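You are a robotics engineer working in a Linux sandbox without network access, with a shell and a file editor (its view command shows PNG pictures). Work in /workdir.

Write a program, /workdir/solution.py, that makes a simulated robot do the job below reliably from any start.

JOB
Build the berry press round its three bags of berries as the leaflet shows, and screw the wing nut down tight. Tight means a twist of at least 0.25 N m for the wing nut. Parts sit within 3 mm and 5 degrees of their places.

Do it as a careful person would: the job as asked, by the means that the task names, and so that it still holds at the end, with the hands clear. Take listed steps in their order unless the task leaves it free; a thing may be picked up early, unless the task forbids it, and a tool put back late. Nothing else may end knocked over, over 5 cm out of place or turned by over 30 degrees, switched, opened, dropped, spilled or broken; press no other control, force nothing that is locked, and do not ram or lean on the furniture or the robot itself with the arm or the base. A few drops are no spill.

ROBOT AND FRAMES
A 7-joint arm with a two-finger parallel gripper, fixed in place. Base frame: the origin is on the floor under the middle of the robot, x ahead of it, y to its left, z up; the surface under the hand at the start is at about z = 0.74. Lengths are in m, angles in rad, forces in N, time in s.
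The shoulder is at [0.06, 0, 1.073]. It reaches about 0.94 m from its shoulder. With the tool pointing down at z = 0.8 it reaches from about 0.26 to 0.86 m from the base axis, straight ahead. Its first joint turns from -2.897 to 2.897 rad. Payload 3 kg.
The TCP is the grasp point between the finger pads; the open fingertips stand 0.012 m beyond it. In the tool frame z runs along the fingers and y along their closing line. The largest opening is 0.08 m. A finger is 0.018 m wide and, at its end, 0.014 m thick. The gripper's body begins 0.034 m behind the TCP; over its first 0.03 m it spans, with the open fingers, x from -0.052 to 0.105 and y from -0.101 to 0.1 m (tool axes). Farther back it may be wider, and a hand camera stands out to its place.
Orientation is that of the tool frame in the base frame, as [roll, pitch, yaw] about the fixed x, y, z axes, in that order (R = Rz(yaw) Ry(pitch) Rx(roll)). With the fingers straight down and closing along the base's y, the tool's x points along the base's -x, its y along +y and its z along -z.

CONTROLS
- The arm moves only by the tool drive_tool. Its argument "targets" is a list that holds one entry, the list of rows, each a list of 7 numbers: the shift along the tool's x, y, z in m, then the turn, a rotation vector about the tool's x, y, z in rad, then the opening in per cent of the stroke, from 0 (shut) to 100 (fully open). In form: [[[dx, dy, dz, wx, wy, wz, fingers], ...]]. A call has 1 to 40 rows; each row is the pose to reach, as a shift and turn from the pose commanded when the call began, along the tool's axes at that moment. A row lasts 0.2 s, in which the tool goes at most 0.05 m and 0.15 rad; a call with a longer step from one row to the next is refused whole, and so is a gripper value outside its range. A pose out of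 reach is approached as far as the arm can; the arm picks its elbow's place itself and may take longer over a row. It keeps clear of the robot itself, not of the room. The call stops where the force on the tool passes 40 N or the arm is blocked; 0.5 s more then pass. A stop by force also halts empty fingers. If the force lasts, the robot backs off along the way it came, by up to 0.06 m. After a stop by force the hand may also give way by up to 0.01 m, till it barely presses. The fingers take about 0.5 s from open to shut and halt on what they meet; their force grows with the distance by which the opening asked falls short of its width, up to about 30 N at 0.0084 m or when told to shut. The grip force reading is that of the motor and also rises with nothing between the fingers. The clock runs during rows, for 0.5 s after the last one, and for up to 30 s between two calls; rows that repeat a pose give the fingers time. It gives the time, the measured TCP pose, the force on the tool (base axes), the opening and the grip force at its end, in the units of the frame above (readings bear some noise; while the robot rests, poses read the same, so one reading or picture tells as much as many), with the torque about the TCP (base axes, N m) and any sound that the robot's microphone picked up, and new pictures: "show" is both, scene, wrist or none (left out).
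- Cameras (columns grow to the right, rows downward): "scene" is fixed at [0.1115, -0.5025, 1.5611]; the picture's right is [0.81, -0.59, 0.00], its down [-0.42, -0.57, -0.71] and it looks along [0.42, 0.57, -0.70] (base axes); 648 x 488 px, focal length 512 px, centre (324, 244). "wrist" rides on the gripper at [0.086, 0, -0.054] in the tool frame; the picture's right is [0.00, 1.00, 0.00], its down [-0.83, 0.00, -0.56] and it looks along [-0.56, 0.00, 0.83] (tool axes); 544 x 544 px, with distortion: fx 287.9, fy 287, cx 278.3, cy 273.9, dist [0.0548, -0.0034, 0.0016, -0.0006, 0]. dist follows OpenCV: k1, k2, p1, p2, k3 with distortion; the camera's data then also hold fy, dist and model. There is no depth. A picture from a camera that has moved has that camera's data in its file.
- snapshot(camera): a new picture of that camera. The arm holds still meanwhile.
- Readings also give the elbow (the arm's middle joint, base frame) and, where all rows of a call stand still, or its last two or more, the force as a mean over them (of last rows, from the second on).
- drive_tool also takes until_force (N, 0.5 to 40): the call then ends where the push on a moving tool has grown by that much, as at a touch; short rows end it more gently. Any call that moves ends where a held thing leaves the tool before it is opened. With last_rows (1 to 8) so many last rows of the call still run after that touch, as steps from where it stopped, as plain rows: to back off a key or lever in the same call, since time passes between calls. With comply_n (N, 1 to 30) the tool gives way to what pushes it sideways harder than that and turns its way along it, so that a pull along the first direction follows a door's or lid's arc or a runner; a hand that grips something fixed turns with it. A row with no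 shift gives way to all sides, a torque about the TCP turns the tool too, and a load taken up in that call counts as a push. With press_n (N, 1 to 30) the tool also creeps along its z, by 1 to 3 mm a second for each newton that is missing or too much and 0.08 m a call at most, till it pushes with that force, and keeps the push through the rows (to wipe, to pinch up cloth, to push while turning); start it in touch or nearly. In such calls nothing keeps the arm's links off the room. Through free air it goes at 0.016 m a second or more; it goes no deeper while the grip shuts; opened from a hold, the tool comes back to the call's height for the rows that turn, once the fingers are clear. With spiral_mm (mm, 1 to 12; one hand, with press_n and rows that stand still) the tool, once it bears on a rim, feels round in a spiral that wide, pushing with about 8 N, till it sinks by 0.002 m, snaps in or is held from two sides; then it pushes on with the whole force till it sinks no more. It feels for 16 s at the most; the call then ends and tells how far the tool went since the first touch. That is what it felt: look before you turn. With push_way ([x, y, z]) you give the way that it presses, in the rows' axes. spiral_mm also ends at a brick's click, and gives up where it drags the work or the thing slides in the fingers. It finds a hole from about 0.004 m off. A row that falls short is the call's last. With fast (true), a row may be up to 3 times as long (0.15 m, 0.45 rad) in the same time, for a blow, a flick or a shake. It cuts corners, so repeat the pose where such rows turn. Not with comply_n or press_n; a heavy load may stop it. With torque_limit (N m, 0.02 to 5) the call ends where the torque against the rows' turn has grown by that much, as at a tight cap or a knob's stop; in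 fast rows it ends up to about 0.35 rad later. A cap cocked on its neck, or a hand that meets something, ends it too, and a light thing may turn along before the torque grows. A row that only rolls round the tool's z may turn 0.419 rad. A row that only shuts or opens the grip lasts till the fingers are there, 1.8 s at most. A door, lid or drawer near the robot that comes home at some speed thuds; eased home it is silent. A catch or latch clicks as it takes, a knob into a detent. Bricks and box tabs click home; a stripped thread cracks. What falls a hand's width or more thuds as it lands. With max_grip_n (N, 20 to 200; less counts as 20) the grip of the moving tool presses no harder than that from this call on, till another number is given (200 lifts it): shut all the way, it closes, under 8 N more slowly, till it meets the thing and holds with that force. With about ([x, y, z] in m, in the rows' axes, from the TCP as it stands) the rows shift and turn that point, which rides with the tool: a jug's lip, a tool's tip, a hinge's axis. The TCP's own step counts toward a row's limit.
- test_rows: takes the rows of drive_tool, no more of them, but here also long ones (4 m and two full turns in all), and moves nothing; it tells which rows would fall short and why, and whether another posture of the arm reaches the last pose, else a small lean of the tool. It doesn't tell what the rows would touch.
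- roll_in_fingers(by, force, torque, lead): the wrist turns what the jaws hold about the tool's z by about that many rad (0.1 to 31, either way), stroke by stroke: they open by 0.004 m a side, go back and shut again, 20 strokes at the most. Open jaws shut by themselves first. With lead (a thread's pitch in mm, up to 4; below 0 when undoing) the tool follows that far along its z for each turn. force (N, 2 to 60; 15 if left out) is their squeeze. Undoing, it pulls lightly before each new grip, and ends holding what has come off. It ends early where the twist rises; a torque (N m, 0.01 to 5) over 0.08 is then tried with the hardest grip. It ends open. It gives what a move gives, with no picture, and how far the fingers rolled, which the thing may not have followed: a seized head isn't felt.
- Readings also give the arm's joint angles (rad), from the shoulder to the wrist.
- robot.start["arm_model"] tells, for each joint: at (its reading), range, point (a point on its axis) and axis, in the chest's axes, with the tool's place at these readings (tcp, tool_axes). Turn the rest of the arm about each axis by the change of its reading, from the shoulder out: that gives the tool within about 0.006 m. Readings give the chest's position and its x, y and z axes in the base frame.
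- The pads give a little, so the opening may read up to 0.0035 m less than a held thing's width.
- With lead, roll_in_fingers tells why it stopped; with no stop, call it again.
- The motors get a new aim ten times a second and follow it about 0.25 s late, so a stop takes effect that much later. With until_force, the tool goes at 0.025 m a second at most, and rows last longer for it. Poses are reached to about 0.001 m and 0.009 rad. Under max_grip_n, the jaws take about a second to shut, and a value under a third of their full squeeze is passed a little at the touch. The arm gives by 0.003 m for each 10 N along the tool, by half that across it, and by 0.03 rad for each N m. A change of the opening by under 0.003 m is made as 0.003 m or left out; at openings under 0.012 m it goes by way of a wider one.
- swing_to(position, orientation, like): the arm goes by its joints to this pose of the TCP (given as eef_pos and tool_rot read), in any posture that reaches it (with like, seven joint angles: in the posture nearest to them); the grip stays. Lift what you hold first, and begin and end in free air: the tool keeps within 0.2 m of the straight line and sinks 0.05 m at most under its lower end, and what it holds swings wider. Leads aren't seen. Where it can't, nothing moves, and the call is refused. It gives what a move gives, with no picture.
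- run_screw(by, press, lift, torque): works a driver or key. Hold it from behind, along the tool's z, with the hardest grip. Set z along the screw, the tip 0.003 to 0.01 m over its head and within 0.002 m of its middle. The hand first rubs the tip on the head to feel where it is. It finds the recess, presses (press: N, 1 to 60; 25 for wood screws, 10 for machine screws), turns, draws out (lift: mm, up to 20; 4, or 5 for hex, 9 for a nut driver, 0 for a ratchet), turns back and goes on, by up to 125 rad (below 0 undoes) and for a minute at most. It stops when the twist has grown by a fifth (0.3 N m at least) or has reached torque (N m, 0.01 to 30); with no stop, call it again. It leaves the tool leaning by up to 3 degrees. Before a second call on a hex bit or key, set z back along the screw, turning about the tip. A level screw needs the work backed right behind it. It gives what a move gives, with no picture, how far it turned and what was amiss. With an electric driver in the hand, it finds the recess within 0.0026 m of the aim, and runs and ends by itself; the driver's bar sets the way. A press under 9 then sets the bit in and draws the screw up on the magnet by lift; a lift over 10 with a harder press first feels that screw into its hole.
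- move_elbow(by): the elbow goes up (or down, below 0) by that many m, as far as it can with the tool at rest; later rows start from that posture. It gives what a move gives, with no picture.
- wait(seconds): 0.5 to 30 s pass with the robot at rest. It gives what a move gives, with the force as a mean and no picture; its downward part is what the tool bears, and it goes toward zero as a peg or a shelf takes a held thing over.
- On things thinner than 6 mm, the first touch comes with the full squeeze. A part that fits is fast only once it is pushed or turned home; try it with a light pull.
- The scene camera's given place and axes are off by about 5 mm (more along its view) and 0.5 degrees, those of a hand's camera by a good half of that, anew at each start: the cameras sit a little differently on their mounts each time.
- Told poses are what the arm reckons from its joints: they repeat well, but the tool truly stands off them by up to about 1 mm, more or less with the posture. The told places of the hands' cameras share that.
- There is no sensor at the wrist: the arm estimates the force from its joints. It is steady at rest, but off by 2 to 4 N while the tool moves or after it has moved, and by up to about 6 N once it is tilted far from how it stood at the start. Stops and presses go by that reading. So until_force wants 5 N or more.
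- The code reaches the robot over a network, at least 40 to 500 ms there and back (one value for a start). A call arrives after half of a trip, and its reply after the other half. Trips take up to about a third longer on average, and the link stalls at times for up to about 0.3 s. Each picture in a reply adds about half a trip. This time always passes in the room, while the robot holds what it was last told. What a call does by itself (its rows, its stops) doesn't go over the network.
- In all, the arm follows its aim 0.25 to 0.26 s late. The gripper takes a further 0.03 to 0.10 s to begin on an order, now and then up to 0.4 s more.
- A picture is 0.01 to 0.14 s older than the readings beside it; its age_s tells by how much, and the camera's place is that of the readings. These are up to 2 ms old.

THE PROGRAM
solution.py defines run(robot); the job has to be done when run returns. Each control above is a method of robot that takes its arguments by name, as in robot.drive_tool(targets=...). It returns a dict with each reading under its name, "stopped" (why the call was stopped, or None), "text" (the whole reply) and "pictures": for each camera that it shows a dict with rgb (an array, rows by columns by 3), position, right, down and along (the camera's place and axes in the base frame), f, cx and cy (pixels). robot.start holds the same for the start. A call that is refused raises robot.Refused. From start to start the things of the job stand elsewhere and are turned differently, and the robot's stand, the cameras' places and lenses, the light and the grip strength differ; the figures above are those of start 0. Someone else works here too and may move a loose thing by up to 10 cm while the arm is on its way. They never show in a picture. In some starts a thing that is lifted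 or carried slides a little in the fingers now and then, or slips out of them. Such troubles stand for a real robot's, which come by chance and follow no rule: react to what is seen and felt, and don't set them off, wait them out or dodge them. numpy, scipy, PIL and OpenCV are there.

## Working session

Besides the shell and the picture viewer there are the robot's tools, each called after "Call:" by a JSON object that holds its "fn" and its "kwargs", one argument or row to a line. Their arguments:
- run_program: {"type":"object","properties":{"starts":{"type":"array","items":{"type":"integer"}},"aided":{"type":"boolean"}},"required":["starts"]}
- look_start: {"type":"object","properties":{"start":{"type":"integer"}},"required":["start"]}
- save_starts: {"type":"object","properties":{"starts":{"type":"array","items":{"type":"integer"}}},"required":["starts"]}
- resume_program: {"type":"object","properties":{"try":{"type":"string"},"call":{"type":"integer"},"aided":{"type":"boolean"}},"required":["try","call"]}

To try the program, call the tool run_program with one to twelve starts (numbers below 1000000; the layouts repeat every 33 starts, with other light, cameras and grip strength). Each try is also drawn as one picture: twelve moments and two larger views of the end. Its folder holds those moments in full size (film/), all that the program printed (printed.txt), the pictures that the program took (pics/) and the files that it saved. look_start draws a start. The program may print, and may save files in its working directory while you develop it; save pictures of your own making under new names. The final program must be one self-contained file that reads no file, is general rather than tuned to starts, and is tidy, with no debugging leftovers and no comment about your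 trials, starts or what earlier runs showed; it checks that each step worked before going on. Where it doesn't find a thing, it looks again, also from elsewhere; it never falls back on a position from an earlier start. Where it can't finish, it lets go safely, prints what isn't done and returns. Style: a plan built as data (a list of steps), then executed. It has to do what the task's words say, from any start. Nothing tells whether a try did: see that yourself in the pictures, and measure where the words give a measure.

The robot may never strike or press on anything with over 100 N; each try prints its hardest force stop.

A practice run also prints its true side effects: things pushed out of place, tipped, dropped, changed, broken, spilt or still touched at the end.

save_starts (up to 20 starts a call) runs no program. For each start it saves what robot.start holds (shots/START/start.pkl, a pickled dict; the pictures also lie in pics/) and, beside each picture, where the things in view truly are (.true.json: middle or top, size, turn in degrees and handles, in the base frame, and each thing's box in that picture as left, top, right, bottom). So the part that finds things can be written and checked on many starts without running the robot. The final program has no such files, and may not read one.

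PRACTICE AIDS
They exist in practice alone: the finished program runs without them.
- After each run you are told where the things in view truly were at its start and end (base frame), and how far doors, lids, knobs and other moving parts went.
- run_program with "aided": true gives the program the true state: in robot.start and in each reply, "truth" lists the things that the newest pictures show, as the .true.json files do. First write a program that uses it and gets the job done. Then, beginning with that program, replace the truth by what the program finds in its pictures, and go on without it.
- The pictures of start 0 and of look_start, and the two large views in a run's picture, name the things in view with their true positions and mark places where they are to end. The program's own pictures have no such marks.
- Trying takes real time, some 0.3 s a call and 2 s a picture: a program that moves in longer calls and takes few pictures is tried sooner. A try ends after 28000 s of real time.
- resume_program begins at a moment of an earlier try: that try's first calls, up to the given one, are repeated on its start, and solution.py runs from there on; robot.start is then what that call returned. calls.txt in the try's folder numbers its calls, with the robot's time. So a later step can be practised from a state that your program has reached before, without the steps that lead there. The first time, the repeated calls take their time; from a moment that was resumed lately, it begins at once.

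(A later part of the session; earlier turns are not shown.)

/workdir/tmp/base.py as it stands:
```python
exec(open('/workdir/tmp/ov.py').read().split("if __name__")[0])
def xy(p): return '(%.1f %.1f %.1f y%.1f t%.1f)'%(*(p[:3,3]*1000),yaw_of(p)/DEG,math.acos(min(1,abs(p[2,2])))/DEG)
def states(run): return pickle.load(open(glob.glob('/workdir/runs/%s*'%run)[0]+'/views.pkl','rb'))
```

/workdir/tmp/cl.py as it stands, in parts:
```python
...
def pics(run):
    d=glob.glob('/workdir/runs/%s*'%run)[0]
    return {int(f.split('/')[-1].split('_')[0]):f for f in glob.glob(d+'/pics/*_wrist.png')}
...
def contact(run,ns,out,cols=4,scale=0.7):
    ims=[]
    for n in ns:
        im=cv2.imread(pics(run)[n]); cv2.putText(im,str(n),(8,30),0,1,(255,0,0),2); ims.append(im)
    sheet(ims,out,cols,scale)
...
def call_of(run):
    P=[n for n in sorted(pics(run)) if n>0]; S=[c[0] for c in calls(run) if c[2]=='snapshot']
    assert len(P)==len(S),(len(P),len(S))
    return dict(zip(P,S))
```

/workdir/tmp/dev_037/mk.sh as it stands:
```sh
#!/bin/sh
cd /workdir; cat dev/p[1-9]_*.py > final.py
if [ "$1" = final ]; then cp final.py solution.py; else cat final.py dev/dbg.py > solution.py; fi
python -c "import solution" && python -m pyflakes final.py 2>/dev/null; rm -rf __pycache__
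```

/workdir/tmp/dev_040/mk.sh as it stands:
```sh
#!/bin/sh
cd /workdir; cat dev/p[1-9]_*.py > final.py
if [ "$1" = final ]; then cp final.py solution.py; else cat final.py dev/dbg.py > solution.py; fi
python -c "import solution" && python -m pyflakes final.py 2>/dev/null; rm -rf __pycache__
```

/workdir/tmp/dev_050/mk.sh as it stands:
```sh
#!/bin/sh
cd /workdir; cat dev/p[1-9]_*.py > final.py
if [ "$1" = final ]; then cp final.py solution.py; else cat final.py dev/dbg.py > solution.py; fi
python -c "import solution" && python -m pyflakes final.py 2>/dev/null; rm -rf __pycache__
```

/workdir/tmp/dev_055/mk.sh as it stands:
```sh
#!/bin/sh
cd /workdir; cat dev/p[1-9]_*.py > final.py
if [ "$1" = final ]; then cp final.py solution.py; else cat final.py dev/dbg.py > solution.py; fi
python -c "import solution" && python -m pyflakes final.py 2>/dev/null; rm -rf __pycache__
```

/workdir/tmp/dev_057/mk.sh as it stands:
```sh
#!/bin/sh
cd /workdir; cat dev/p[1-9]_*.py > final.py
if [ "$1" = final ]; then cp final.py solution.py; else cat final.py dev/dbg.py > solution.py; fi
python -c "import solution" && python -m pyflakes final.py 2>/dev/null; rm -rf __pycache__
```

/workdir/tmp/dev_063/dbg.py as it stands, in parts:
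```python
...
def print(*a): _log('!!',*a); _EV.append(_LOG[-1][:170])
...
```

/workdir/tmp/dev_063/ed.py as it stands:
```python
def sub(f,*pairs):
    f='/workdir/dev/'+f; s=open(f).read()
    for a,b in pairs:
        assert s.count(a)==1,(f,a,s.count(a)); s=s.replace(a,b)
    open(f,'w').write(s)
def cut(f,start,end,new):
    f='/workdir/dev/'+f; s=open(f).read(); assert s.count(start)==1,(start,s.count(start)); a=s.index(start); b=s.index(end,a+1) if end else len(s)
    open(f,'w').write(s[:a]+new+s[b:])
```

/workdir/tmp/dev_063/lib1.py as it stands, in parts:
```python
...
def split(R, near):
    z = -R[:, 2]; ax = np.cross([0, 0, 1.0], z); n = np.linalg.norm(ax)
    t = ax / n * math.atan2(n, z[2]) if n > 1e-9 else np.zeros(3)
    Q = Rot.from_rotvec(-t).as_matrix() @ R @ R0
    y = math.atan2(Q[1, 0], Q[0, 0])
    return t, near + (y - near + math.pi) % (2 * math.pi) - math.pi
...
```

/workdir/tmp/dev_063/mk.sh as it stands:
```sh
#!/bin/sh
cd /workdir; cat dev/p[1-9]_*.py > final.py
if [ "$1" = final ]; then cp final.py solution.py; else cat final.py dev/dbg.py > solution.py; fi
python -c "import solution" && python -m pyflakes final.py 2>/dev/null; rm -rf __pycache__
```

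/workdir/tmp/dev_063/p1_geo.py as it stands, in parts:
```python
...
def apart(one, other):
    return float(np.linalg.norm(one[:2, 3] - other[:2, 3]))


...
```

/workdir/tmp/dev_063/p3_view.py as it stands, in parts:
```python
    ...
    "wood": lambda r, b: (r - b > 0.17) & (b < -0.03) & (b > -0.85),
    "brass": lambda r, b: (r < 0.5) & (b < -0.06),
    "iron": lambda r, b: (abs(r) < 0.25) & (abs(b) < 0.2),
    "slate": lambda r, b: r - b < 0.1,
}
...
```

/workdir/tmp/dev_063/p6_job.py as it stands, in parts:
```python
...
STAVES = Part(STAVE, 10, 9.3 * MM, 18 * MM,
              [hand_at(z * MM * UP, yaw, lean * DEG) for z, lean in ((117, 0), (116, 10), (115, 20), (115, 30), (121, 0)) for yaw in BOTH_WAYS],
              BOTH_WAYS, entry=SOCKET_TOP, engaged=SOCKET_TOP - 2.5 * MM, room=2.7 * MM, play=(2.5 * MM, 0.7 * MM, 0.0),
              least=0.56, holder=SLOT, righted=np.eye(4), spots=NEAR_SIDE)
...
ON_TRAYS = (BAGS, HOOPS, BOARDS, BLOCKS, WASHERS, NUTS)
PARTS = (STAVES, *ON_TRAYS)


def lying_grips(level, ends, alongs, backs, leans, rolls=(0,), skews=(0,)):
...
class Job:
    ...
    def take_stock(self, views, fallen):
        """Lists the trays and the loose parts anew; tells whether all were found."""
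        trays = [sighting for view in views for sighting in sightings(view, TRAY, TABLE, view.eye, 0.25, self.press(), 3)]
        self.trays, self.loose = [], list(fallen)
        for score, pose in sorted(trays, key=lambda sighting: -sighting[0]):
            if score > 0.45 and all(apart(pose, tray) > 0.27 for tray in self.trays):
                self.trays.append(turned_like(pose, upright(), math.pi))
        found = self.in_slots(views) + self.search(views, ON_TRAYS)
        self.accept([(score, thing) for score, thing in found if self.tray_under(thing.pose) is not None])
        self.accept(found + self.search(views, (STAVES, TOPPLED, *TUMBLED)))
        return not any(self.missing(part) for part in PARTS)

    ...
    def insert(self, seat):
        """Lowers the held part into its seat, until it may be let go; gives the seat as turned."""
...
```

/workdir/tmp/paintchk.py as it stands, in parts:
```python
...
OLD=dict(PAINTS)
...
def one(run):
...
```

```bash
cd /workdir; export OMP_NUM_THREADS=1
python - <<'EOF'
import sys; sys.path.insert(0,'dev')
from ed import *
sub('p3_view.py',
 ('(r < 0.5) & (b < -0.06)','(r < 0.58) & (b < -0.06)'),
 ('(abs(r) < 0.25) & (abs(b) < 0.2)','(abs(r) < 0.33) & (abs(b) < 0.26)'),
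 ('r - b < 0.1,','r - b < 0.24,'))
sub('p6_job.py',
 ('''            if score > 0.45 and all(apart(pose, tray) > 0.27 for tray in self.trays):
''','''            stands_free = apart(pose, self.pan) > 0.22 and all(apart(pose, tray) > 0.27 for tray in self.trays)
            if score > 0.45 and stands_free and len(self.trays) < TRAY_COUNT:
'''),
 ('PARTS = (STAVES, *ON_TRAYS)\n','PARTS = (STAVES, *ON_TRAYS)\nTRAY_COUNT = 2\n'))
EOF
dev/mk.sh; cat > tmp/pc2.py <<'EOF'
exec(open('/workdir/tmp/paintchk.py').read().split("if __name__")[0])
OLD.update(slate=lambda r,b:r-b<0.1, iron=lambda r,b:(abs(r)<0.25)&(abs(b)<0.2), brass=lambda r,b:(r<0.5)&(b<-0.06))
for run in [r.split('/')[-1] for p in sys.argv[1:] for r in sorted(glob.glob('/workdir/runs/%s*'%p)) if glob.glob(r+'/views.pkl')]:
    run,out=one(run); a,b=out
    print(run,'same' if a==b else 'DIFF',a[0],b[0],len(a[1]),len(b[1]), '' if a==b else (a[1],b[1],set(a[2])-set(b[2]),set(b[2])-set(a[2])),flush=True)
EOF
timeout 570 python tmp/pc2.py 037_start123 063_start163 055 056
```

```text
037_start123 same True True 2 2 
063_start163 DIFF False True 0 2 ([], [(552, -143), (591, 462)], set(), {('stave', 606, 506), ('washer', 549, -238), ('stave', 525, 563), ('stave', 610, 556), ('block', 634, -231), ('stave', 603, 456), ('bag', 703, 539), ('bag', 696, 450), ('stave', 517, 463), ('stave', 521, 513), ('nut', 464, -223)})
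055_start1 same True True 2 2 
055_start10 same True True 2 2 
055_start11 same True True 2 2 
055_start12 same True True 2 2 
055_start2 same True True 2 2 
055_start3 same False False 2 2 
055_start4 same True True 2 2 
055_start5 same True True 2 2 
055_start6 same True True 2 2 
055_start7 same True True 2 2 
055_start8 same True True 2 2 
055_start9 same True True 2 2 
056_start11 same True True 2 2 
056_start12 same True True 2 2 
056_start13 same True True 2 2 
056_start14 same True True 2 2 
056_start15 same False False 2 2 
056_start16 same True True 2 2 
056_start17 same True True 2 2 
056_start18 same True True 2 2 
056_start19 same True True 2 2 
056_start20 same True True 2 2 
056_start3 same True True 2 2 
```

```bash
cd /workdir; dev/mk.sh final; python -c "
import ast,sys
src=open('solution.py').read(); t=ast.parse(src); print(len(src.splitlines()),'lines')
names={n.id for n in ast.walk(t) if isinstance(n,ast.Name) and isinstance(n.ctx,ast.Load)}|{n.attr for n in ast.walk(t) if isinstance(n,ast.Attribute) and isinstance(n.ctx,ast.Load)}
defs=[n.name for n in ast.walk(t) if isinstance(n,(ast.FunctionDef,ast.ClassDef))]+[x.id for n in t.body if isinstance(n,ast.Assign) for tg in n.targets for x in ast.walk(tg) if isinstance(x,ast.Name)]
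print('unused',[d for d in defs if d not in names])
"; grep -n "open(\|truth\|pickle\|_log" solution.py; cp -r dev tmp/dev_064; cp solution.py tmp/solution_064.py
```

```text
1770 lines
unused ['run', '__init__', '__init__', '__init__', '__init__', '__init__', '__init__', '__init__']
```

Call:
{"fn": "run_program", "kwargs": {
  "starts": [173,174,175,176,177,178,179,180,181,182,183,184]
}}

```text
start 173: the program ran to its end; ended at 1102 s after 586 calls; force stops 0; side effects: none; picture: runs/065_start173/film.png
truly, at the start (base frame, m): berry press pan middle [0.586, 0.087, 0.837], turned -89.0 degrees; muslin berry bag middle [0.676, 0.49, 0.783], turned -88.0 degrees; muslin berry bag middle [0.68, 0.4, 0.783], turned -88.0 degrees; muslin berry bag middle [0.683, 0.31, 0.783], turned -88.0 degrees; press stave middle [0.496, 0.492, 0.801], turned -88.0 degrees; press stave middle [0.498, 0.442, 0.801], turned -88.0 degrees; press stave middle [0.5, 0.392, 0.801], turned -88.0 degrees; press stave middle [0.502, 0.343, 0.801], turned -88.0 degrees; press stave middle [0.504, 0.293, 0.801], turned -88.0 degrees; press stave middle [0.581, 0.496, 0.801], turned -88.0 degrees; press stave middle [0.583, 0.446, 0.801], turned -88.0 degrees; press stave middle [0.585, 0.396, 0.801], turned -88.0 degrees; press stave middle [0.587, 0.346, 0.801], turned -88.0 degrees; press stave middle [0.589, 0.296, 0.801], turned -88.0 degrees; basket hoop middle [0.645, -0.158, 0.754], turned -89.0 degrees; pressing board middle [0.485, -0.143, 0.758], turned -89.0 degrees
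truly, at the end (base frame, m): berry press pan middle [0.586, 0.087, 0.837], turned -89.0 degrees; muslin berry bag middle [0.585, 0.057, 0.815], turned 44.0 degrees; muslin berry bag middle [0.582, 0.116, 0.815], turned 34.0 degrees; press stave middle [0.621, 0.154, 0.833], turned -107.0 degrees; press stave middle [0.658, 0.047, 0.833], turned -35.0 degrees; press stave middle [0.581, 0.021, 0.833], turned -107.0 degrees; press stave middle [0.545, 0.045, 0.833], turned -143.0 degrees; press stave middle [0.531, 0.086, 0.833], turned -179.0 degrees; press stave middle [0.578, 0.154, 0.833], turned -71.0 degrees; press stave middle [0.657, 0.129, 0.833], turned -143.0 degrees; press stave middle [0.671, 0.089, 0.833], turned 1.0 degrees; press stave middle [0.545, 0.127, 0.834], turned 145.0 degrees; press stave middle [0.624, 0.021, 0.833], turned -71.0 degrees; basket hoop middle [0.602, 0.088, 0.884], turned -89.0 degrees; pressing board middle [0.601, 0.088, 0.868], turned -89.0 degrees; pressing block middle [0.602, 0.088, 0.897], turned -88.0 degrees
stand stave 6 in its socket: the stave slipped out of the fingers
stand stave 10 in its socket: the stave is not where it was seen
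The press is built and the wing nut is tight.

start 174: the program ran to its end; ended at 947 s after 440 calls; force stops 0; side effects: none; picture: runs/065_start174/film.png
truly, at the start (base frame, m): berry press pan middle [0.643, 0.068, 0.837], turned -97.0 degrees; muslin berry bag middle [0.755, 0.448, 0.783], turned -91.0 degrees; muslin berry bag middle [0.753, 0.358, 0.783], turned -91.0 degrees; muslin berry bag middle [0.752, 0.268, 0.783], turned -91.0 degrees; press stave middle [0.575, 0.461, 0.801], turned -91.0 degrees; press stave middle [0.574, 0.411, 0.801], turned -91.0 degrees; press stave middle [0.573, 0.361, 0.801], turned -91.0 degrees; press stave middle [0.572, 0.311, 0.801], turned -91.0 degrees; press stave middle [0.572, 0.261, 0.801], turned -91.0 degrees; press stave middle [0.66, 0.459, 0.801], turned -91.0 degrees; press stave middle [0.659, 0.41, 0.801], turned -91.0 degrees; press stave middle [0.658, 0.36, 0.801], turned -91.0 degrees; press stave middle [0.657, 0.31, 0.801], turned -91.0 degrees; press stave middle [0.657, 0.26, 0.801], turned -91.0 degrees; basket hoop middle [0.684, -0.197, 0.754], turned -90.0 degrees; pressing board middle [0.524, -0.18, 0.758], turned -90.0 degrees
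truly, at the end (base frame, m): berry press pan middle [0.643, 0.068, 0.837], turned -97.0 degrees; muslin berry bag middle [0.638, 0.038, 0.815], turned -18.0 degrees; press stave middle [0.72, 0.099, 0.833], turned -151.0 degrees; press stave middle [0.708, 0.019, 0.834], turned -43.0 degrees; press stave middle [0.629, 0.002, 0.833], turned -115.0 degrees; press stave middle [0.597, 0.032, 0.833], turned -151.0 degrees; press stave middle [0.589, 0.074, 0.833], turned 173.0 degrees; press stave middle [0.608, 0.114, 0.833], turned -43.0 degrees; press stave middle [0.646, 0.134, 0.833], turned -79.0 degrees; press stave middle [0.688, 0.129, 0.833], turned -115.0 degrees; press stave middle [0.727, 0.057, 0.833], turned -7.0 degrees; press stave middle [0.671, -0.003, 0.833], turned -79.0 degrees; basket hoop middle [0.659, 0.065, 0.884], turned -86.0 degrees; pressing board middle [0.659, 0.066, 0.868], turned -97.0 degrees; pressing block middle [0.659, 0.065, 0.897], turned -84.0 degrees; thrust washer middle [0.658, 0.065, 0.915], turned -87.0 degrees
The press is built and the wing nut is tight.

start 175: the program ran to its end; ended at 964 s after 488 calls; force stops 0; side effects: none; picture: runs/065_start175/film.png
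truly, at the start (base frame, m): berry press pan middle [0.668, 0.095, 0.837], turned 88.0 degrees; muslin berry bag middle [0.735, 0.504, 0.783], turned -93.0 degrees; muslin berry bag middle [0.729, 0.414, 0.783], turned -93.0 degrees; muslin berry bag middle [0.724, 0.324, 0.783], turned -93.0 degrees; press stave middle [0.556, 0.525, 0.801], turned -93.0 degrees; press stave middle [0.553, 0.475, 0.801], turned -93.0 degrees; press stave middle [0.55, 0.425, 0.801], turned -93.0 degrees; press stave middle [0.547, 0.375, 0.801], turned -93.0 degrees; press stave middle [0.544, 0.325, 0.801], turned -93.0 degrees; press stave middle [0.641, 0.52, 0.801], turned -93.0 degrees; press stave middle [0.638, 0.47, 0.801], turned -93.0 degrees; press stave middle [0.635, 0.42, 0.801], turned -93.0 degrees; press stave middle [0.632, 0.37, 0.801], turned -93.0 degrees; press stave middle [0.629, 0.32, 0.801], turned -93.0 degrees; basket hoop middle [0.691, -0.221, 0.754], turned -106.0 degrees; pressing board middle [0.542, -0.159, 0.758], turned -106.0 degrees
truly, at the end (base frame, m): berry press pan middle [0.693, 0.179, 0.837], turned 91.0 degrees; muslin berry bag middle [0.693, 0.209, 0.815], turned 148.0 degrees; muslin berry bag middle [0.643, 0.178, 0.815], turned -72.0 degrees; press stave middle [0.657, 0.112, 0.833], turned -107.0 degrees; press stave middle [0.608, 0.177, 0.833], turned 1.0 degrees; press stave middle [0.698, 0.246, 0.833], turned -107.0 degrees; press stave middle [0.733, 0.221, 0.833], turned -143.0 degrees; press stave middle [0.748, 0.18, 0.833], turned -179.0 degrees; press stave middle [0.735, 0.139, 0.833], turned -34.0 degrees; press stave middle [0.701, 0.113, 0.833], turned 109.0 degrees; press stave middle [0.622, 0.137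, 0.833], turned -143.0 degrees; press stave middle [0.622, 0.218, 0.834], turned -35.0 degrees; press stave middle [0.655, 0.245, 0.833], turned -71.0 degrees; basket hoop middle [0.678, 0.18, 0.884], turned -106.0 degrees; pressing board middle [0.678, 0.179, 0.868], turned -90.0 degrees; pressing block middle [0.678, 0.179, 0.897], turned -105.0 degrees
stand stave 4 in its socket: the stave slipped out of the fingers
The press is built and the wing nut is tight.

start 176: the program ran to its end; ended at 1074 s after 482 calls; force stops 0; side effects: none; picture: runs/065_start176/film.png
truly, at the start (base frame, m): berry press pan middle [0.545, 0.151, 0.837], turned -69.0 degrees; muslin berry bag middle [0.673, 0.568, 0.783], turned -87.0 degrees; muslin berry bag middle [0.678, 0.478, 0.783], turned -87.0 degrees; muslin berry bag middle [0.683, 0.388, 0.783], turned -87.0 degrees; press stave middle [0.493, 0.568, 0.801], turned -87.0 degrees; press stave middle [0.496, 0.518, 0.801], turned -87.0 degrees; press stave middle [0.498, 0.468, 0.801], turned -87.0 degrees; press stave middle [0.501, 0.418, 0.801], turned -87.0 degrees; press stave middle [0.504, 0.368, 0.801], turned -87.0 degrees; press stave middle [0.578, 0.572, 0.801], turned -87.0 degrees; press stave middle [0.58, 0.522, 0.801], turned -87.0 degrees; press stave middle [0.583, 0.473, 0.801], turned -87.0 degrees; press stave middle [0.586, 0.423, 0.801], turned -87.0 degrees; press stave middle [0.589, 0.373, 0.801], turned -87.0 degrees; basket hoop middle [0.631, -0.13, 0.754], turned -88.0 degrees; pressing board middle [0.47, -0.118, 0.758], turned -88.0 degrees
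truly, at the end (base frame, m): berry press pan middle [0.545, 0.151, 0.837], turned -69.0 degrees; muslin berry bag middle [0.554, 0.122, 0.815], turned 4.0 degrees; muslin berry bag middle [0.591, 0.168, 0.815], turned 174.0 degrees; muslin berry bag middle [0.532, 0.177, 0.815], turned 44.0 degrees; press stave middle [0.556, 0.226, 0.833], turned -87.0 degrees; press stave middle [0.627, 0.138, 0.833], turned -15.0 degrees; press stave middle [0.562, 0.086, 0.833], turned -87.0 degrees; press stave middle [0.521, 0.097, 0.833], turned -123.0 degrees; press stave middle [0.493, 0.131, 0.833], turned -159.0 degrees; press stave middle [0.493, 0.173, 0.834], turned -15.0 degrees; press stave middle [0.515, 0.21, 0.833], turned -51.0 degrees; press stave middle [0.597, 0.214, 0.833], turned -123.0 degrees; press stave middle [0.624, 0.181, 0.833], turned -159.0 degrees; press stave middle [0.603, 0.102, 0.833], turned 129.0 degrees; basket hoop middle [0.558, 0.156, 0.884], turned -88.0 degrees; pressing board middle [0.56, 0.157, 0.868], turned -69.0 degrees
put the washer on the block: the washer slipped out of the fingers
put the washer on the block: the hand cannot get at the washer
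put the washer on the block: the hand cannot get at the washer
put the washer on the block: no washer is to be seen
put the washer on the block: the hand cannot get at the washer
put the washer on the block: the hand cannot get at the washer
put the washer on the block: no washer is to be seen
put the washer on the block: the hand cannot get at the washer
put the washer on the block: no washer is to be seen
put the washer on the block: the hand cannot get at the washer
Not done: put the washer on the block; start the wing nut on the spindle; screw the wing nut down tight; leave the other tray where it stood

start 177: the program ran to its end; ended at 892 s after 459 calls; force stops 0; side effects: none; picture: runs/065_start177/film.png
truly, at the start (base frame, m): berry press pan middle [0.568, 0.082, 0.837], turned 93.0 degrees; muslin berry bag middle [0.705, 0.489, 0.783], turned -91.0 degrees; muslin berry bag middle [0.704, 0.399, 0.783], turned -91.0 degrees; muslin berry bag middle [0.702, 0.309, 0.783], turned -91.0 degrees; press stave middle [0.525, 0.502, 0.801], turned -91.0 degrees; press stave middle [0.524, 0.452, 0.801], turned -91.0 degrees; press stave middle [0.524, 0.402, 0.801], turned -91.0 degrees; press stave middle [0.523, 0.352, 0.801], turned -91.0 degrees; press stave middle [0.522, 0.302, 0.801], turned -91.0 degrees; press stave middle [0.61, 0.5, 0.801], turned -91.0 degrees; press stave middle [0.609, 0.45, 0.801], turned -91.0 degrees; press stave middle [0.609, 0.4, 0.801], turned -91.0 degrees; press stave middle [0.608, 0.35, 0.801], turned -91.0 degrees; press stave middle [0.607, 0.3, 0.801], turned -91.0 degrees; basket hoop middle [0.649, -0.215, 0.754], turned -97.0 degrees; pressing board middle [0.492, -0.18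, 0.758], turned -97.0 degrees
truly, at the end (base frame, m): berry press pan middle [0.568, 0.082, 0.837], turned 92.0 degrees; muslin berry bag middle [0.569, 0.112, 0.815], turned -179.0 degrees; muslin berry bag middle [0.519, 0.08, 0.815], turned -69.0 degrees; press stave middle [0.535, 0.014, 0.833], turned -106.0 degrees; press stave middle [0.497, 0.119, 0.834], turned -34.0 degrees; press stave middle [0.573, 0.149, 0.833], turned -106.0 degrees; press stave middle [0.608, 0.124, 0.833], turned -142.0 degrees; press stave middle [0.623, 0.084, 0.833], turned -178.0 degrees; press stave middle [0.612, 0.043, 0.833], turned -34.0 degrees; press stave middle [0.578, 0.016, 0.833], turned -70.0 degrees; press stave middle [0.499, 0.038, 0.833], turned -142.0 degrees; press stave middle [0.484, 0.078, 0.833], turned -178.0 degrees; press stave middle [0.529, 0.147, 0.833], turned -70.0 degrees; basket hoop middle [0.555, 0.081, 0.884], turned -95.0 degrees; pressing board middle [0.554, 0.082, 0.868], turned -88.0 degrees; pressing block middle [0.554, 0.082, 0.897], turned -95.0 degrees
The press is built and the wing nut is tight.

start 178: the program ran to its end; ended at 826 s after 475 calls; force stops 0; side effects: none; picture: runs/065_start178/film.png
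truly, at the start (base frame, m): berry press pan middle [0.532, 0.157, 0.837], turned -7.0 degrees; muslin berry bag middle [0.71, 0.545, 0.783], turned -90.0 degrees; muslin berry bag middle [0.71, 0.455, 0.783], turned -90.0 degrees; muslin berry bag middle [0.71, 0.365, 0.783], turned -90.0 degrees; press stave middle [0.53, 0.555, 0.801], turned -90.0 degrees; press stave middle [0.53, 0.505, 0.801], turned -90.0 degrees; press stave middle [0.53, 0.455, 0.801], turned -90.0 degrees; press stave middle [0.53, 0.405, 0.801], turned -90.0 degrees; press stave middle [0.53, 0.355, 0.801], turned -90.0 degrees; press stave middle [0.615, 0.555, 0.801], turned -90.0 degrees; press stave middle [0.615, 0.505, 0.801], turned -90.0 degrees; press stave middle [0.615, 0.455, 0.801], turned -90.0 degrees; press stave middle [0.615, 0.405, 0.801], turned -90.0 degrees; press stave middle [0.615, 0.355, 0.801], turned -90.0 degrees; basket hoop middle [0.632, -0.106, 0.754], turned -80.0 degrees; pressing board middle [0.471, -0.117, 0.758], turned -80.0 degrees
truly, at the end (base frame, m): berry press pan middle [0.532, 0.157, 0.837], turned -7.0 degrees; press stave middle [0.471, 0.202, 0.833], turned -25.0 degrees; press stave middle [0.542, 0.241, 0.833], turned -97.0 degrees; press stave middle [0.597, 0.143, 0.833], turned -25.0 degrees; press stave middle [0.568, 0.111, 0.833], turned 119.0 degrees; press stave middle [0.525, 0.103, 0.833], turned -97.0 degrees; press stave middle [0.485, 0.122, 0.833], turned -133.0 degrees; press stave middle [0.465, 0.159, 0.833], turned -169.0 degrees; press stave middle [0.5, 0.234, 0.833], turned -61.0 degrees; press stave middle [0.58, 0.222, 0.834], turned -133.0 degrees; press stave middle [0.602, 0.186, 0.833], turned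 -169.0 degrees; basket hoop middle [0.535, 0.171, 0.884], turned -81.0 degrees; pressing board middle [0.534, 0.172, 0.868], turned -7.0 degrees; pressing block middle [0.534, 0.173, 0.897], turned -77.0 degrees; thrust washer middle [0.534, 0.172, 0.915], turned -80.0 degrees; wing nut middle [0.534, 0.172, 0.934], turned -59.0 degrees
The press is built and the wing nut is tight.

start 179: the program ran to its end; ended at 890 s after 478 calls; force stops 0; side effects: none; picture: runs/065_start179/film.png
truly, at the start (base frame, m): berry press pan middle [0.552, 0.139, 0.837], turned -78.0 degrees; muslin berry bag middle [0.698, 0.531, 0.783], turned -95.0 degrees; muslin berry bag middle [0.69, 0.442, 0.783], turned -95.0 degrees; muslin berry bag middle [0.682, 0.352, 0.783], turned -95.0 degrees; press stave middle [0.52, 0.557, 0.801], turned -95.0 degrees; press stave middle [0.515, 0.507, 0.801], turned -95.0 degrees; press stave middle [0.511, 0.457, 0.801], turned -95.0 degrees; press stave middle [0.507, 0.408, 0.801], turned -95.0 degrees; press stave middle [0.502, 0.358, 0.801], turned -95.0 degrees; press stave middle [0.605, 0.55, 0.801], turned -95.0 degrees; press stave middle [0.6, 0.5, 0.801], turned -95.0 degrees; press stave middle [0.596, 0.45, 0.801], turned -95.0 degrees; press stave middle [0.591, 0.4, 0.801], turned -95.0 degrees; press stave middle [0.587, 0.35, 0.801], turned -95.0 degrees; basket hoop middle [0.632, -0.148, 0.754], turned -80.0 degrees; pressing board middle [0.471, -0.159, 0.758], turned -80.0 degrees
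truly, at the end (base frame, m): berry press pan middle [0.552, 0.139, 0.837], turned -78.0 degrees; muslin berry bag middle [0.557, 0.11, 0.815], turned -2.0 degrees; muslin berry bag middle [0.601, 0.15, 0.815], turned 167.0 degrees; muslin berry bag middle [0.543, 0.168, 0.815], turned -13.0 degrees; press stave middle [0.574, 0.212, 0.833], turned -96.0 degrees; press stave middle [0.635, 0.157, 0.833], turned -168.0 degrees; press stave middle [0.602, 0.082, 0.833], turned 120.0 degrees; press stave middle [0.521, 0.091, 0.833], turned -132.0 degrees; press stave middle [0.499, 0.128, 0.833], turned -168.0 degrees; press stave middle [0.505, 0.17, 0.834], turned -24.0 degrees; press stave middle [0.532, 0.203, 0.833], turned -60.0 degrees; press stave middle [0.614, 0.195, 0.833], turned -132.0 degrees; press stave middle [0.631, 0.115, 0.833], turned -24.0 degrees; press stave middle [0.56, 0.073, 0.833], turned -96.0 degrees; basket hoop middle [0.568, 0.142, 0.884], turned -77.0 degrees; pressing board middle [0.568, 0.143, 0.868], turned -78.0 degrees
The press is built and the wing nut is tight.

start 180: the program ran to its end; ended at 1127 s after 551 calls; force stops 0; side effects: none; picture: runs/065_start180/film.png
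truly, at the start (base frame, m): berry press pan middle [0.667, 0.044, 0.837], turned 73.0 degrees; muslin berry bag middle [0.796, 0.459, 0.783], turned -91.0 degrees; muslin berry bag middle [0.795, 0.369, 0.783], turned -91.0 degrees; muslin berry bag middle [0.793, 0.279, 0.783], turned -91.0 degrees; press stave middle [0.617, 0.472, 0.801], turned -91.0 degrees; press stave middle [0.616, 0.422, 0.801], turned -91.0 degrees; press stave middle [0.615, 0.372, 0.801], turned -91.0 degrees; press stave middle [0.614, 0.322, 0.801], turned -91.0 degrees; press stave middle [0.613, 0.272, 0.801], turned -91.0 degrees; press stave middle [0.702, 0.471, 0.801], turned -91.0 degrees; press stave middle [0.701, 0.421, 0.801], turned -91.0 degrees; press stave middle [0.7, 0.371, 0.801], turned -91.0 degrees; press stave middle [0.699, 0.321, 0.801], turned -91.0 degrees; press stave middle [0.698, 0.271, 0.801], turned -91.0 degrees; basket hoop middle [0.753, -0.242, 0.754], turned -92.0 degrees; pressing board middle [0.594, -0.219, 0.758], turned -92.0 degrees
truly, at the end (base frame, m): berry press pan middle [0.667, 0.044, 0.837], turned 73.0 degrees; muslin berry bag middle [0.679, 0.073, 0.815], turned 142.0 degrees; press stave middle [0.587, 0.025, 0.833], turned -161.0 degrees; press stave middle [0.612, 0.103, 0.834], turned -53.0 degrees; press stave middle [0.693, 0.105, 0.833], turned -125.0 degrees; press stave middle [0.719, 0.071, 0.833], turned -161.0 degrees; press stave middle [0.72, 0.028, 0.833], turned -17.0 degrees; press stave middle [0.695, -0.008, 0.833], turned -53.0 degrees; press stave middle [0.654, -0.022, 0.833], turned -89.0 degrees; press stave middle [0.613, -0.009, 0.833], turned -125.0 degrees; press stave middle [0.586, 0.069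, 0.833], turned -17.0 degrees; press stave middle [0.652, 0.118, 0.833], turned -89.0 degrees; basket hoop middle [0.653, 0.047, 0.884], turned -90.0 degrees; pressing board middle [0.653, 0.048, 0.868], turned -107.0 degrees; pressing block middle [0.653, 0.048, 0.897], turned -89.0 degrees; thrust washer middle [0.653, 0.048, 0.915], turned -88.0 degrees
lay the board on the bags: the board slipped out of the fingers
The press is built and the wing nut is tight.

start 181: the program ran to its end; ended at 841 s after 456 calls; force stops 0; side effects: none; picture: runs/065_start181/film.png
truly, at the start (base frame, m): berry press pan middle [0.577, 0.023, 0.837], turned -93.0 degrees; muslin berry bag middle [0.686, 0.442, 0.783], turned -96.0 degrees; muslin berry bag middle [0.677, 0.353, 0.783], turned -96.0 degrees; muslin berry bag middle [0.667, 0.263, 0.783], turned -96.0 degrees; press stave middle [0.508, 0.472, 0.801], turned -96.0 degrees; press stave middle [0.503, 0.422, 0.801], turned -96.0 degrees; press stave middle [0.498, 0.373, 0.801], turned -96.0 degrees; press stave middle [0.492, 0.323, 0.801], turned -96.0 degrees; press stave middle [0.487, 0.273, 0.801], turned -96.0 degrees; press stave middle [0.593, 0.463, 0.801], turned -96.0 degrees; press stave middle [0.588, 0.413, 0.801], turned -96.0 degrees; press stave middle [0.582, 0.363, 0.801], turned -96.0 degrees; press stave middle [0.577, 0.314, 0.801], turned -96.0 degrees; press stave middle [0.571, 0.264, 0.801], turned -96.0 degrees; basket hoop middle [0.655, -0.243, 0.754], turned -88.0 degrees; pressing board middle [0.494, -0.231, 0.758], turned -88.0 degrees
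truly, at the end (base frame, m): berry press pan middle [0.577, 0.023, 0.837], turned -93.0 degrees; muslin berry bag middle [0.574, -0.007, 0.815], turned -129.0 degrees; press stave middle [0.617, 0.088, 0.833], turned -111.0 degrees; press stave middle [0.662, 0.018, 0.833], turned 177.0 degrees; press stave middle [0.567, -0.043, 0.833], turned -111.0 degrees; press stave middle [0.534, -0.016, 0.833], turned -147.0 degrees; press stave middle [0.523, 0.026, 0.833], turned 177.0 degrees; press stave middle [0.54, 0.065, 0.834], turned -39.0 degrees; press stave middle [0.574, 0.09, 0.833], turned -75.0 degrees; press stave middle [0.651, 0.06, 0.833], turned -147.0 degrees; press stave middle [0.647, -0.021, 0.833], turned -39.0 degrees; press stave middle [0.611, -0.045, 0.833], turned 105.0 degrees; basket hoop middle [0.592, 0.022, 0.884], turned -89.0 degrees; pressing board middle [0.593, 0.023, 0.868], turned -93.0 degrees; pressing block middle [0.593, 0.022, 0.897], turned -91.0 degrees; thrust washer middle [0.593, 0.023, 0.915], turned -91.0 degrees
The press is built and the wing nut is tight.

start 182: the program ran to its end; ended at 1177 s after 554 calls; force stops 0; side effects: none; picture: runs/065_start182/film.png
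truly, at the start (base frame, m): berry press pan middle [0.494, 0.173, 0.837], turned -92.0 degrees; muslin berry bag middle [0.704, 0.578, 0.783], turned -96.0 degrees; muslin berry bag middle [0.694, 0.489, 0.783], turned -96.0 degrees; muslin berry bag middle [0.684, 0.399, 0.783], turned -96.0 degrees; press stave middle [0.526, 0.608, 0.801], turned -96.0 degrees; press stave middle [0.52, 0.558, 0.801], turned -96.0 degrees; press stave middle [0.515, 0.508, 0.801], turned -96.0 degrees; press stave middle [0.51, 0.458, 0.801], turned -96.0 degrees; press stave middle [0.504, 0.409, 0.801], turned -96.0 degrees; press stave middle [0.61, 0.598, 0.801], turned -96.0 degrees; press stave middle [0.605, 0.549, 0.801], turned -96.0 degrees; press stave middle [0.6, 0.499, 0.801], turned -96.0 degrees; press stave middle [0.594, 0.449, 0.801], turned -96.0 degrees; press stave middle [0.589, 0.4, 0.801], turned -96.0 degrees; basket hoop middle [0.629, -0.106, 0.754], turned -91.0 degrees; pressing board middle [0.469, -0.087, 0.758], turned -91.0 degrees
truly, at the end (base frame, m): berry press pan middle [0.494, 0.173, 0.837], turned -92.0 degrees; muslin berry bag middle [0.49, 0.144, 0.815], turned -119.0 degrees; muslin berry bag middle [0.543, 0.171, 0.815], turned 101.0 degrees; press stave middle [0.533, 0.238, 0.833], turned -111.0 degrees; press stave middle [0.578, 0.17, 0.833], turned -2.0 degrees; press stave middle [0.527, 0.105, 0.833], turned -75.0 degrees; press stave middle [0.45, 0.134, 0.833], turned -146.0 degrees; press stave middle [0.439, 0.175, 0.833], turned 178.0 degrees; press stave middle [0.454, 0.216, 0.833], turned 142.0 degrees; press stave middle [0.49, 0.24, 0.833], turned -74.0 degrees; press stave middle [0.566, 0.211, 0.833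], turned -146.0 degrees; press stave middle [0.564, 0.129, 0.833], turned 141.0 degrees; press stave middle [0.484, 0.107, 0.833], turned -110.0 degrees; basket hoop middle [0.508, 0.172, 0.883], turned -95.0 degrees; pressing board middle [0.509, 0.172, 0.868], turned -93.0 degrees; pressing block middle [0.508, 0.172, 0.897], turned -93.0 degrees
The press is built and the wing nut is tight.

start 183: the program ran to its end; ended at 910 s after 481 calls; force stops 0; side effects: none; picture: runs/065_start183/film.png
truly, at the start (base frame, m): berry press pan middle [0.543, 0.138, 0.837], turned -81.0 degrees; muslin berry bag middle [0.696, 0.521, 0.783], turned -95.0 degrees; muslin berry bag middle [0.688, 0.432, 0.783], turned -95.0 degrees; muslin berry bag middle [0.68, 0.342, 0.783], turned -95.0 degrees; press stave middle [0.517, 0.547, 0.801], turned -95.0 degrees; press stave middle [0.513, 0.498, 0.801], turned -95.0 degrees; press stave middle [0.509, 0.448, 0.801], turned -95.0 degrees; press stave middle [0.504, 0.398, 0.801], turned -95.0 degrees; press stave middle [0.5, 0.348, 0.801], turned -95.0 degrees; press stave middle [0.602, 0.54, 0.801], turned -95.0 degrees; press stave middle [0.598, 0.49, 0.801], turned -95.0 degrees; press stave middle [0.593, 0.44, 0.801], turned -95.0 degrees; press stave middle [0.589, 0.39, 0.801], turned -95.0 degrees; press stave middle [0.584, 0.341, 0.801], turned -95.0 degrees; basket hoop middle [0.631, -0.142, 0.754], turned -84.0 degrees; pressing board middle [0.47, -0.143, 0.758], turned -84.0 degrees
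truly, at the end (base frame, m): berry press pan middle [0.543, 0.138, 0.837], turned -81.0 degrees; muslin berry bag middle [0.546, 0.108, 0.815], turned -6.0 degrees; muslin berry bag middle [0.593, 0.146, 0.815], turned -46.0 degrees; muslin berry bag middle [0.536, 0.168, 0.815], turned 23.0 degrees; press stave middle [0.57, 0.209, 0.833], turned -99.0 degrees; press stave middle [0.627, 0.151, 0.833], turned -171.0 degrees; press stave middle [0.59, 0.078, 0.833], turned 117.0 degrees; press stave middle [0.508, 0.091, 0.833], turned -136.0 degrees; press stave middle [0.489, 0.129, 0.833], turned -171.0 degrees; press stave middle [0.498, 0.171, 0.834], turned -27.0 degrees; press stave middle [0.527, 0.203, 0.833], turned -63.0 degrees; press stave middle [0.608, 0.19, 0.833], turned -135.0 degrees; press stave middle [0.62, 0.108, 0.833], turned -27.0 degrees; press stave middle [0.547, 0.071, 0.833], turned -99.0 degrees; basket hoop middle [0.558, 0.14, 0.884], turned -85.0 degrees; pressing board middle [0.559, 0.141, 0.868], turned -81.0 degrees
The press is built and the wing nut is tight.

start 184: the program ran to its end; ended at 934 s after 524 calls; force stops 0; side effects: none; picture: runs/065_start184/film.png
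truly, at the start (base frame, m): berry press pan middle [0.613, 0.211, 0.837], turned 104.0 degrees; muslin berry bag middle [0.71, 0.595, 0.783], turned -90.0 degrees; muslin berry bag middle [0.71, 0.505, 0.783], turned -90.0 degrees; muslin berry bag middle [0.71, 0.415, 0.783], turned -90.0 degrees; press stave middle [0.53, 0.605, 0.801], turned -90.0 degrees; press stave middle [0.53, 0.555, 0.801], turned -90.0 degrees; press stave middle [0.53, 0.505, 0.801], turned -90.0 degrees; press stave middle [0.53, 0.455, 0.801], turned -90.0 degrees; press stave middle [0.53, 0.405, 0.801], turned -90.0 degrees; press stave middle [0.615, 0.605, 0.801], turned -90.0 degrees; press stave middle [0.615, 0.555, 0.801], turned -90.0 degrees; press stave middle [0.615, 0.505, 0.801], turned -90.0 degrees; press stave middle [0.615, 0.455, 0.801], turned -90.0 degrees; press stave middle [0.615, 0.405, 0.801], turned -90.0 degrees; basket hoop middle [0.621, -0.093, 0.754], turned -92.0 degrees; pressing board middle [0.462, -0.071, 0.758], turned -92.0 degrees
truly, at the end (base frame, m): berry press pan middle [0.613, 0.211, 0.837], turned 104.0 degrees; press stave middle [0.594, 0.138, 0.833], turned -94.0 degrees; press stave middle [0.53, 0.19, 0.833], turned -166.0 degrees; press stave middle [0.561, 0.266, 0.833], turned -57.0 degrees; press stave middle [0.643, 0.261, 0.833], turned -129.0 degrees; press stave middle [0.666, 0.224, 0.833], turned -166.0 degrees; press stave middle [0.663, 0.182, 0.833], turned 158.0 degrees; press stave middle [0.635, 0.15, 0.834], turned -58.0 degrees; press stave middle [0.554, 0.153, 0.833], turned -130.0 degrees; press stave middle [0.533, 0.233, 0.833], turned -22.0 degrees; press stave middle [0.603, 0.277, 0.833], turned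 -93.0 degrees; basket hoop middle [0.598, 0.208, 0.884], turned -89.0 degrees; pressing board middle [0.599, 0.208, 0.868], turned -75.0 degrees; pressing block middle [0.598, 0.208, 0.897], turned -97.0 degrees; thrust washer middle [0.599, 0.207, 0.915], turned -88.0 degrees; wing nut middle [0.598, 0.207, 0.934], turned -56.0 degrees
The press is built and the wing nut is tight.
```

View /workdir/runs/065_start176/film.png

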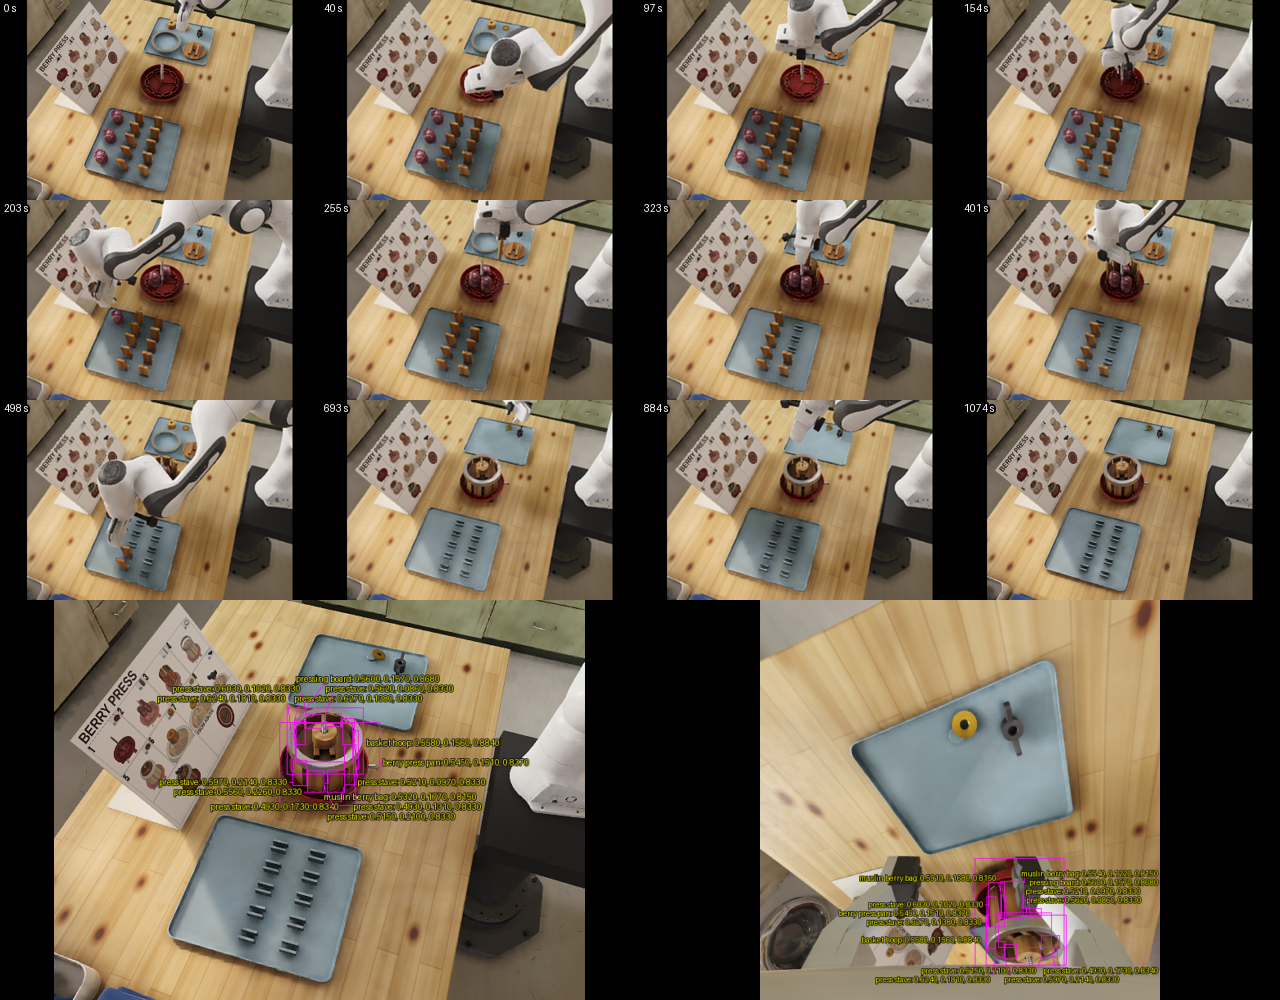

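```bash
cd /workdir; cat tmp/cl.py; cat dev/res2.py; ls runs/065_start176 runs/065_start176/film; ls runs/065_start176/pics | grep png | tail -70 | tr '\n' ' '
```

```text
exec(open('/workdir/tmp/base.py').read())
_M=states('049')[0]['mount']
def pics(run):
    d=glob.glob('/workdir/runs/%s*'%run)[0]
    return {int(f.split('/')[-1].split('_')[0]):f for f in glob.glob(d+'/pics/*_wrist.png')}
def cview(run,n,gap=0.04):
    f=pics(run)[n]; pic=json.load(open(f[:-3]+'json')); pic['rgb']=cv2.imread(f)[...,::-1].copy()
    cam=frame(pic['position'],Rotation.from_matrix(np.column_stack([pic[k] for k in('right','down','along')])).as_matrix())
    m=frame((0.086,0,-0.054),Rotation.from_matrix(np.array([[0,1,0],[-0.83,0,-0.56],[-0.56,0,0.83]]).T).as_matrix())
    return View(pic,cam@inverse(m),m,gap)
def contact(run,ns,out,cols=4,scale=0.7):
    ims=[]
    for n in ns:
        im=cv2.imread(pics(run)[n]); cv2.putText(im,str(n),(8,30),0,1,(255,0,0),2); ims.append(im)
    sheet(ims,out,cols,scale)
def calls(run):
    d=glob.glob('/workdir/runs/%s*'%run)[0]
    return [(int(l.split()[0]),float(l.split()[1]),l.split()[3]) for l in open(d+'/calls.txt') if l.strip()]
def call_of(run):
    P=[n for n in sorted(pics(run)) if n>0]; S=[c[0] for c in calls(run) if c[2]=='snapshot']
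    assert len(P)==len(S),(len(P),len(S))
    return dict(zip(P,S))
# usage: res2.py run call step_prefix [x y of a lost stave] -> resume from a run of the clean build
import sys,subprocess
subprocess.run(['/workdir/dev/mk.sh'])
exec(open('/workdir/tmp/cl.py').read())
R,call,step=sys.argv[1],int(sys.argv[2]),sys.argv[3]
vs=[cview(R,n,0.08) for n in sorted(pics(R))[1:22]]
i=next(k for k,v in enumerate(vs) if abs(v.hand[2,3]-0.99)<0.004 and tilt_of(v.hand@frame(axes=np.diag([1,-1,-1])))<0.03)
vs=vs[i:i+5]; fs=[sightings(v,PAN,TABLE,vs[0].hand[:3,3],0.15,[],3,ROUGHLY_RESTING)[0][1] for v in vs]
m=vs[0].mount; mount,pan=calibrate(vs,fs,m)
pan=pan@upright(yaw=SOCKETS[np.argmax(sum(spout_scores(v,pan,[]) for v in vs))])
built=[]
for name,action,args in PLAN:
    if name.startswith(step): break
    if action is Job.fit: built.append((args[0].shape.name,args[1]))
st=dict(delta=inverse(m)@mount,pan=pan,table=TABLE,trays=[],loose=[],built=built,held=[],more=dict(leads=[upright(float(sys.argv[4]),float(sys.argv[5]),TABLE)] if len(sys.argv)>4 else []))
s=open('/workdir/solution.py').read().replace('_RESUME=None','_RESUME=%r'%pickle.dumps((st,step,call)))
open('/workdir/solution.py','w').write(s); print('pan',xy(pan),'built',len(built))
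runs/065_start176:
calls.txt
film
film.png
pics
printed.txt
solution.py

runs/065_start176/film:
00_0s.png
01_40s.png
02_97s.png
03_154s.png
04_203s.png
05_255s.png
06_323s.png
07_401s.png
08_498s.png
09_693s.png
10_884s.png
11_1074s.png
370_wrist.png 377_wrist.png 379_wrist.png 381_wrist.png 388_wrist.png 390_wrist.png 392_wrist.png 395_wrist.png 397_wrist.png 399_wrist.png 401_wrist.png 403_wrist.png 405_wrist.png 407_wrist.png 409_wrist.png 412_wrist.png 414_wrist.png 416_wrist.png 418_wrist.png 420_wrist.png 423_wrist.png 425_wrist.png 427_wrist.png 429_wrist.png 431_wrist.png 433_wrist.png 435_wrist.png 437_wrist.png 439_wrist.png 441_wrist.png 444_wrist.png 446_wrist.png 448_wrist.png 450_wrist.png 452_wrist.png 454_wrist.png 456_wrist.png 458_wrist.png 460_wrist.png 463_wrist.png 465_wrist.png 467_wrist.png 469_wrist.png 471_wrist.png 475_wrist.png 477_wrist.png 479_wrist.png 481_wrist.png 483_wrist.png 486_wrist.png 488_wrist.png 490_wrist.png 492_wrist.png 494_wrist.png 496_wrist.png 498_wrist.png 500_wrist.png 502_wrist.png 504_wrist.png 507_wrist.png 509_wrist.png 511_wrist.png 513_wrist.png 515_wrist.png 517_wrist.png 519_wrist.png 521_wrist.png 524_wrist.png 526_wrist.png 528_wrist.png 
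```

```bash
cd /workdir; export OMP_NUM_THREADS=1; cat > tmp/a.py <<'EOF'
exec(open('/workdir/tmp/cl.py').read())
R='065_start176'
P=sorted(pics(R)); C=call_of(R)
ns=[n for n in P if 355<=n<=410]
print([(n,C[n]) for n in ns])
contact(R,ns[:20],'tmp/o.png',5,0.55)
EOF
python tmp/a.py; sed -n 325,365p runs/065_start176/calls.txt | cut -c1-150
```

```text
[(359, 321), (361, 323), (363, 325), (370, 332), (377, 338), (379, 340), (381, 342), (388, 349), (390, 351), (392, 353), (395, 355), (397, 357), (399, 359), (401, 361), (403, 363), (405, 365), (407, 367), (409, 369)]
325 636.4 s snapshot
326 638.7 s drive_tool
327 640.1 s drive_tool
328 642.8 s drive_tool
329 644.0 s drive_tool
330 645.3 s drive_tool
331 649.8 s drive_tool
332 649.9 s snapshot
333 651.7 s drive_tool
334 657.5 s drive_tool
335 659.2 s drive_tool
336 660.5 s drive_tool
337 662.7 s drive_tool
338 662.9 s snapshot
339 668.1 s drive_tool
340 668.2 s snapshot
341 671.0 s drive_tool
342 671.2 s snapshot
343 673.7 s drive_tool
344 675.5 s drive_tool
345 676.8 s drive_tool
346 678.0 s drive_tool
347 679.3 s drive_tool
348 682.1 s drive_tool
349 682.3 s snapshot
350 685.1 s drive_tool
351 685.2 s snapshot
352 689.8 s drive_tool
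353 690.0 s snapshot
354 692.7 s drive_tool
355 692.9 s snapshot
356 697.9 s drive_tool
357 698.0 s snapshot
358 701.4 s drive_tool
359 701.5 s snapshot
360 704.9 s drive_tool
361 705.0 s snapshot
362 717.6 s drive_tool
363 717.8 s snapshot
364 720.8 s drive_tool
365 720.9 s snapshot
```

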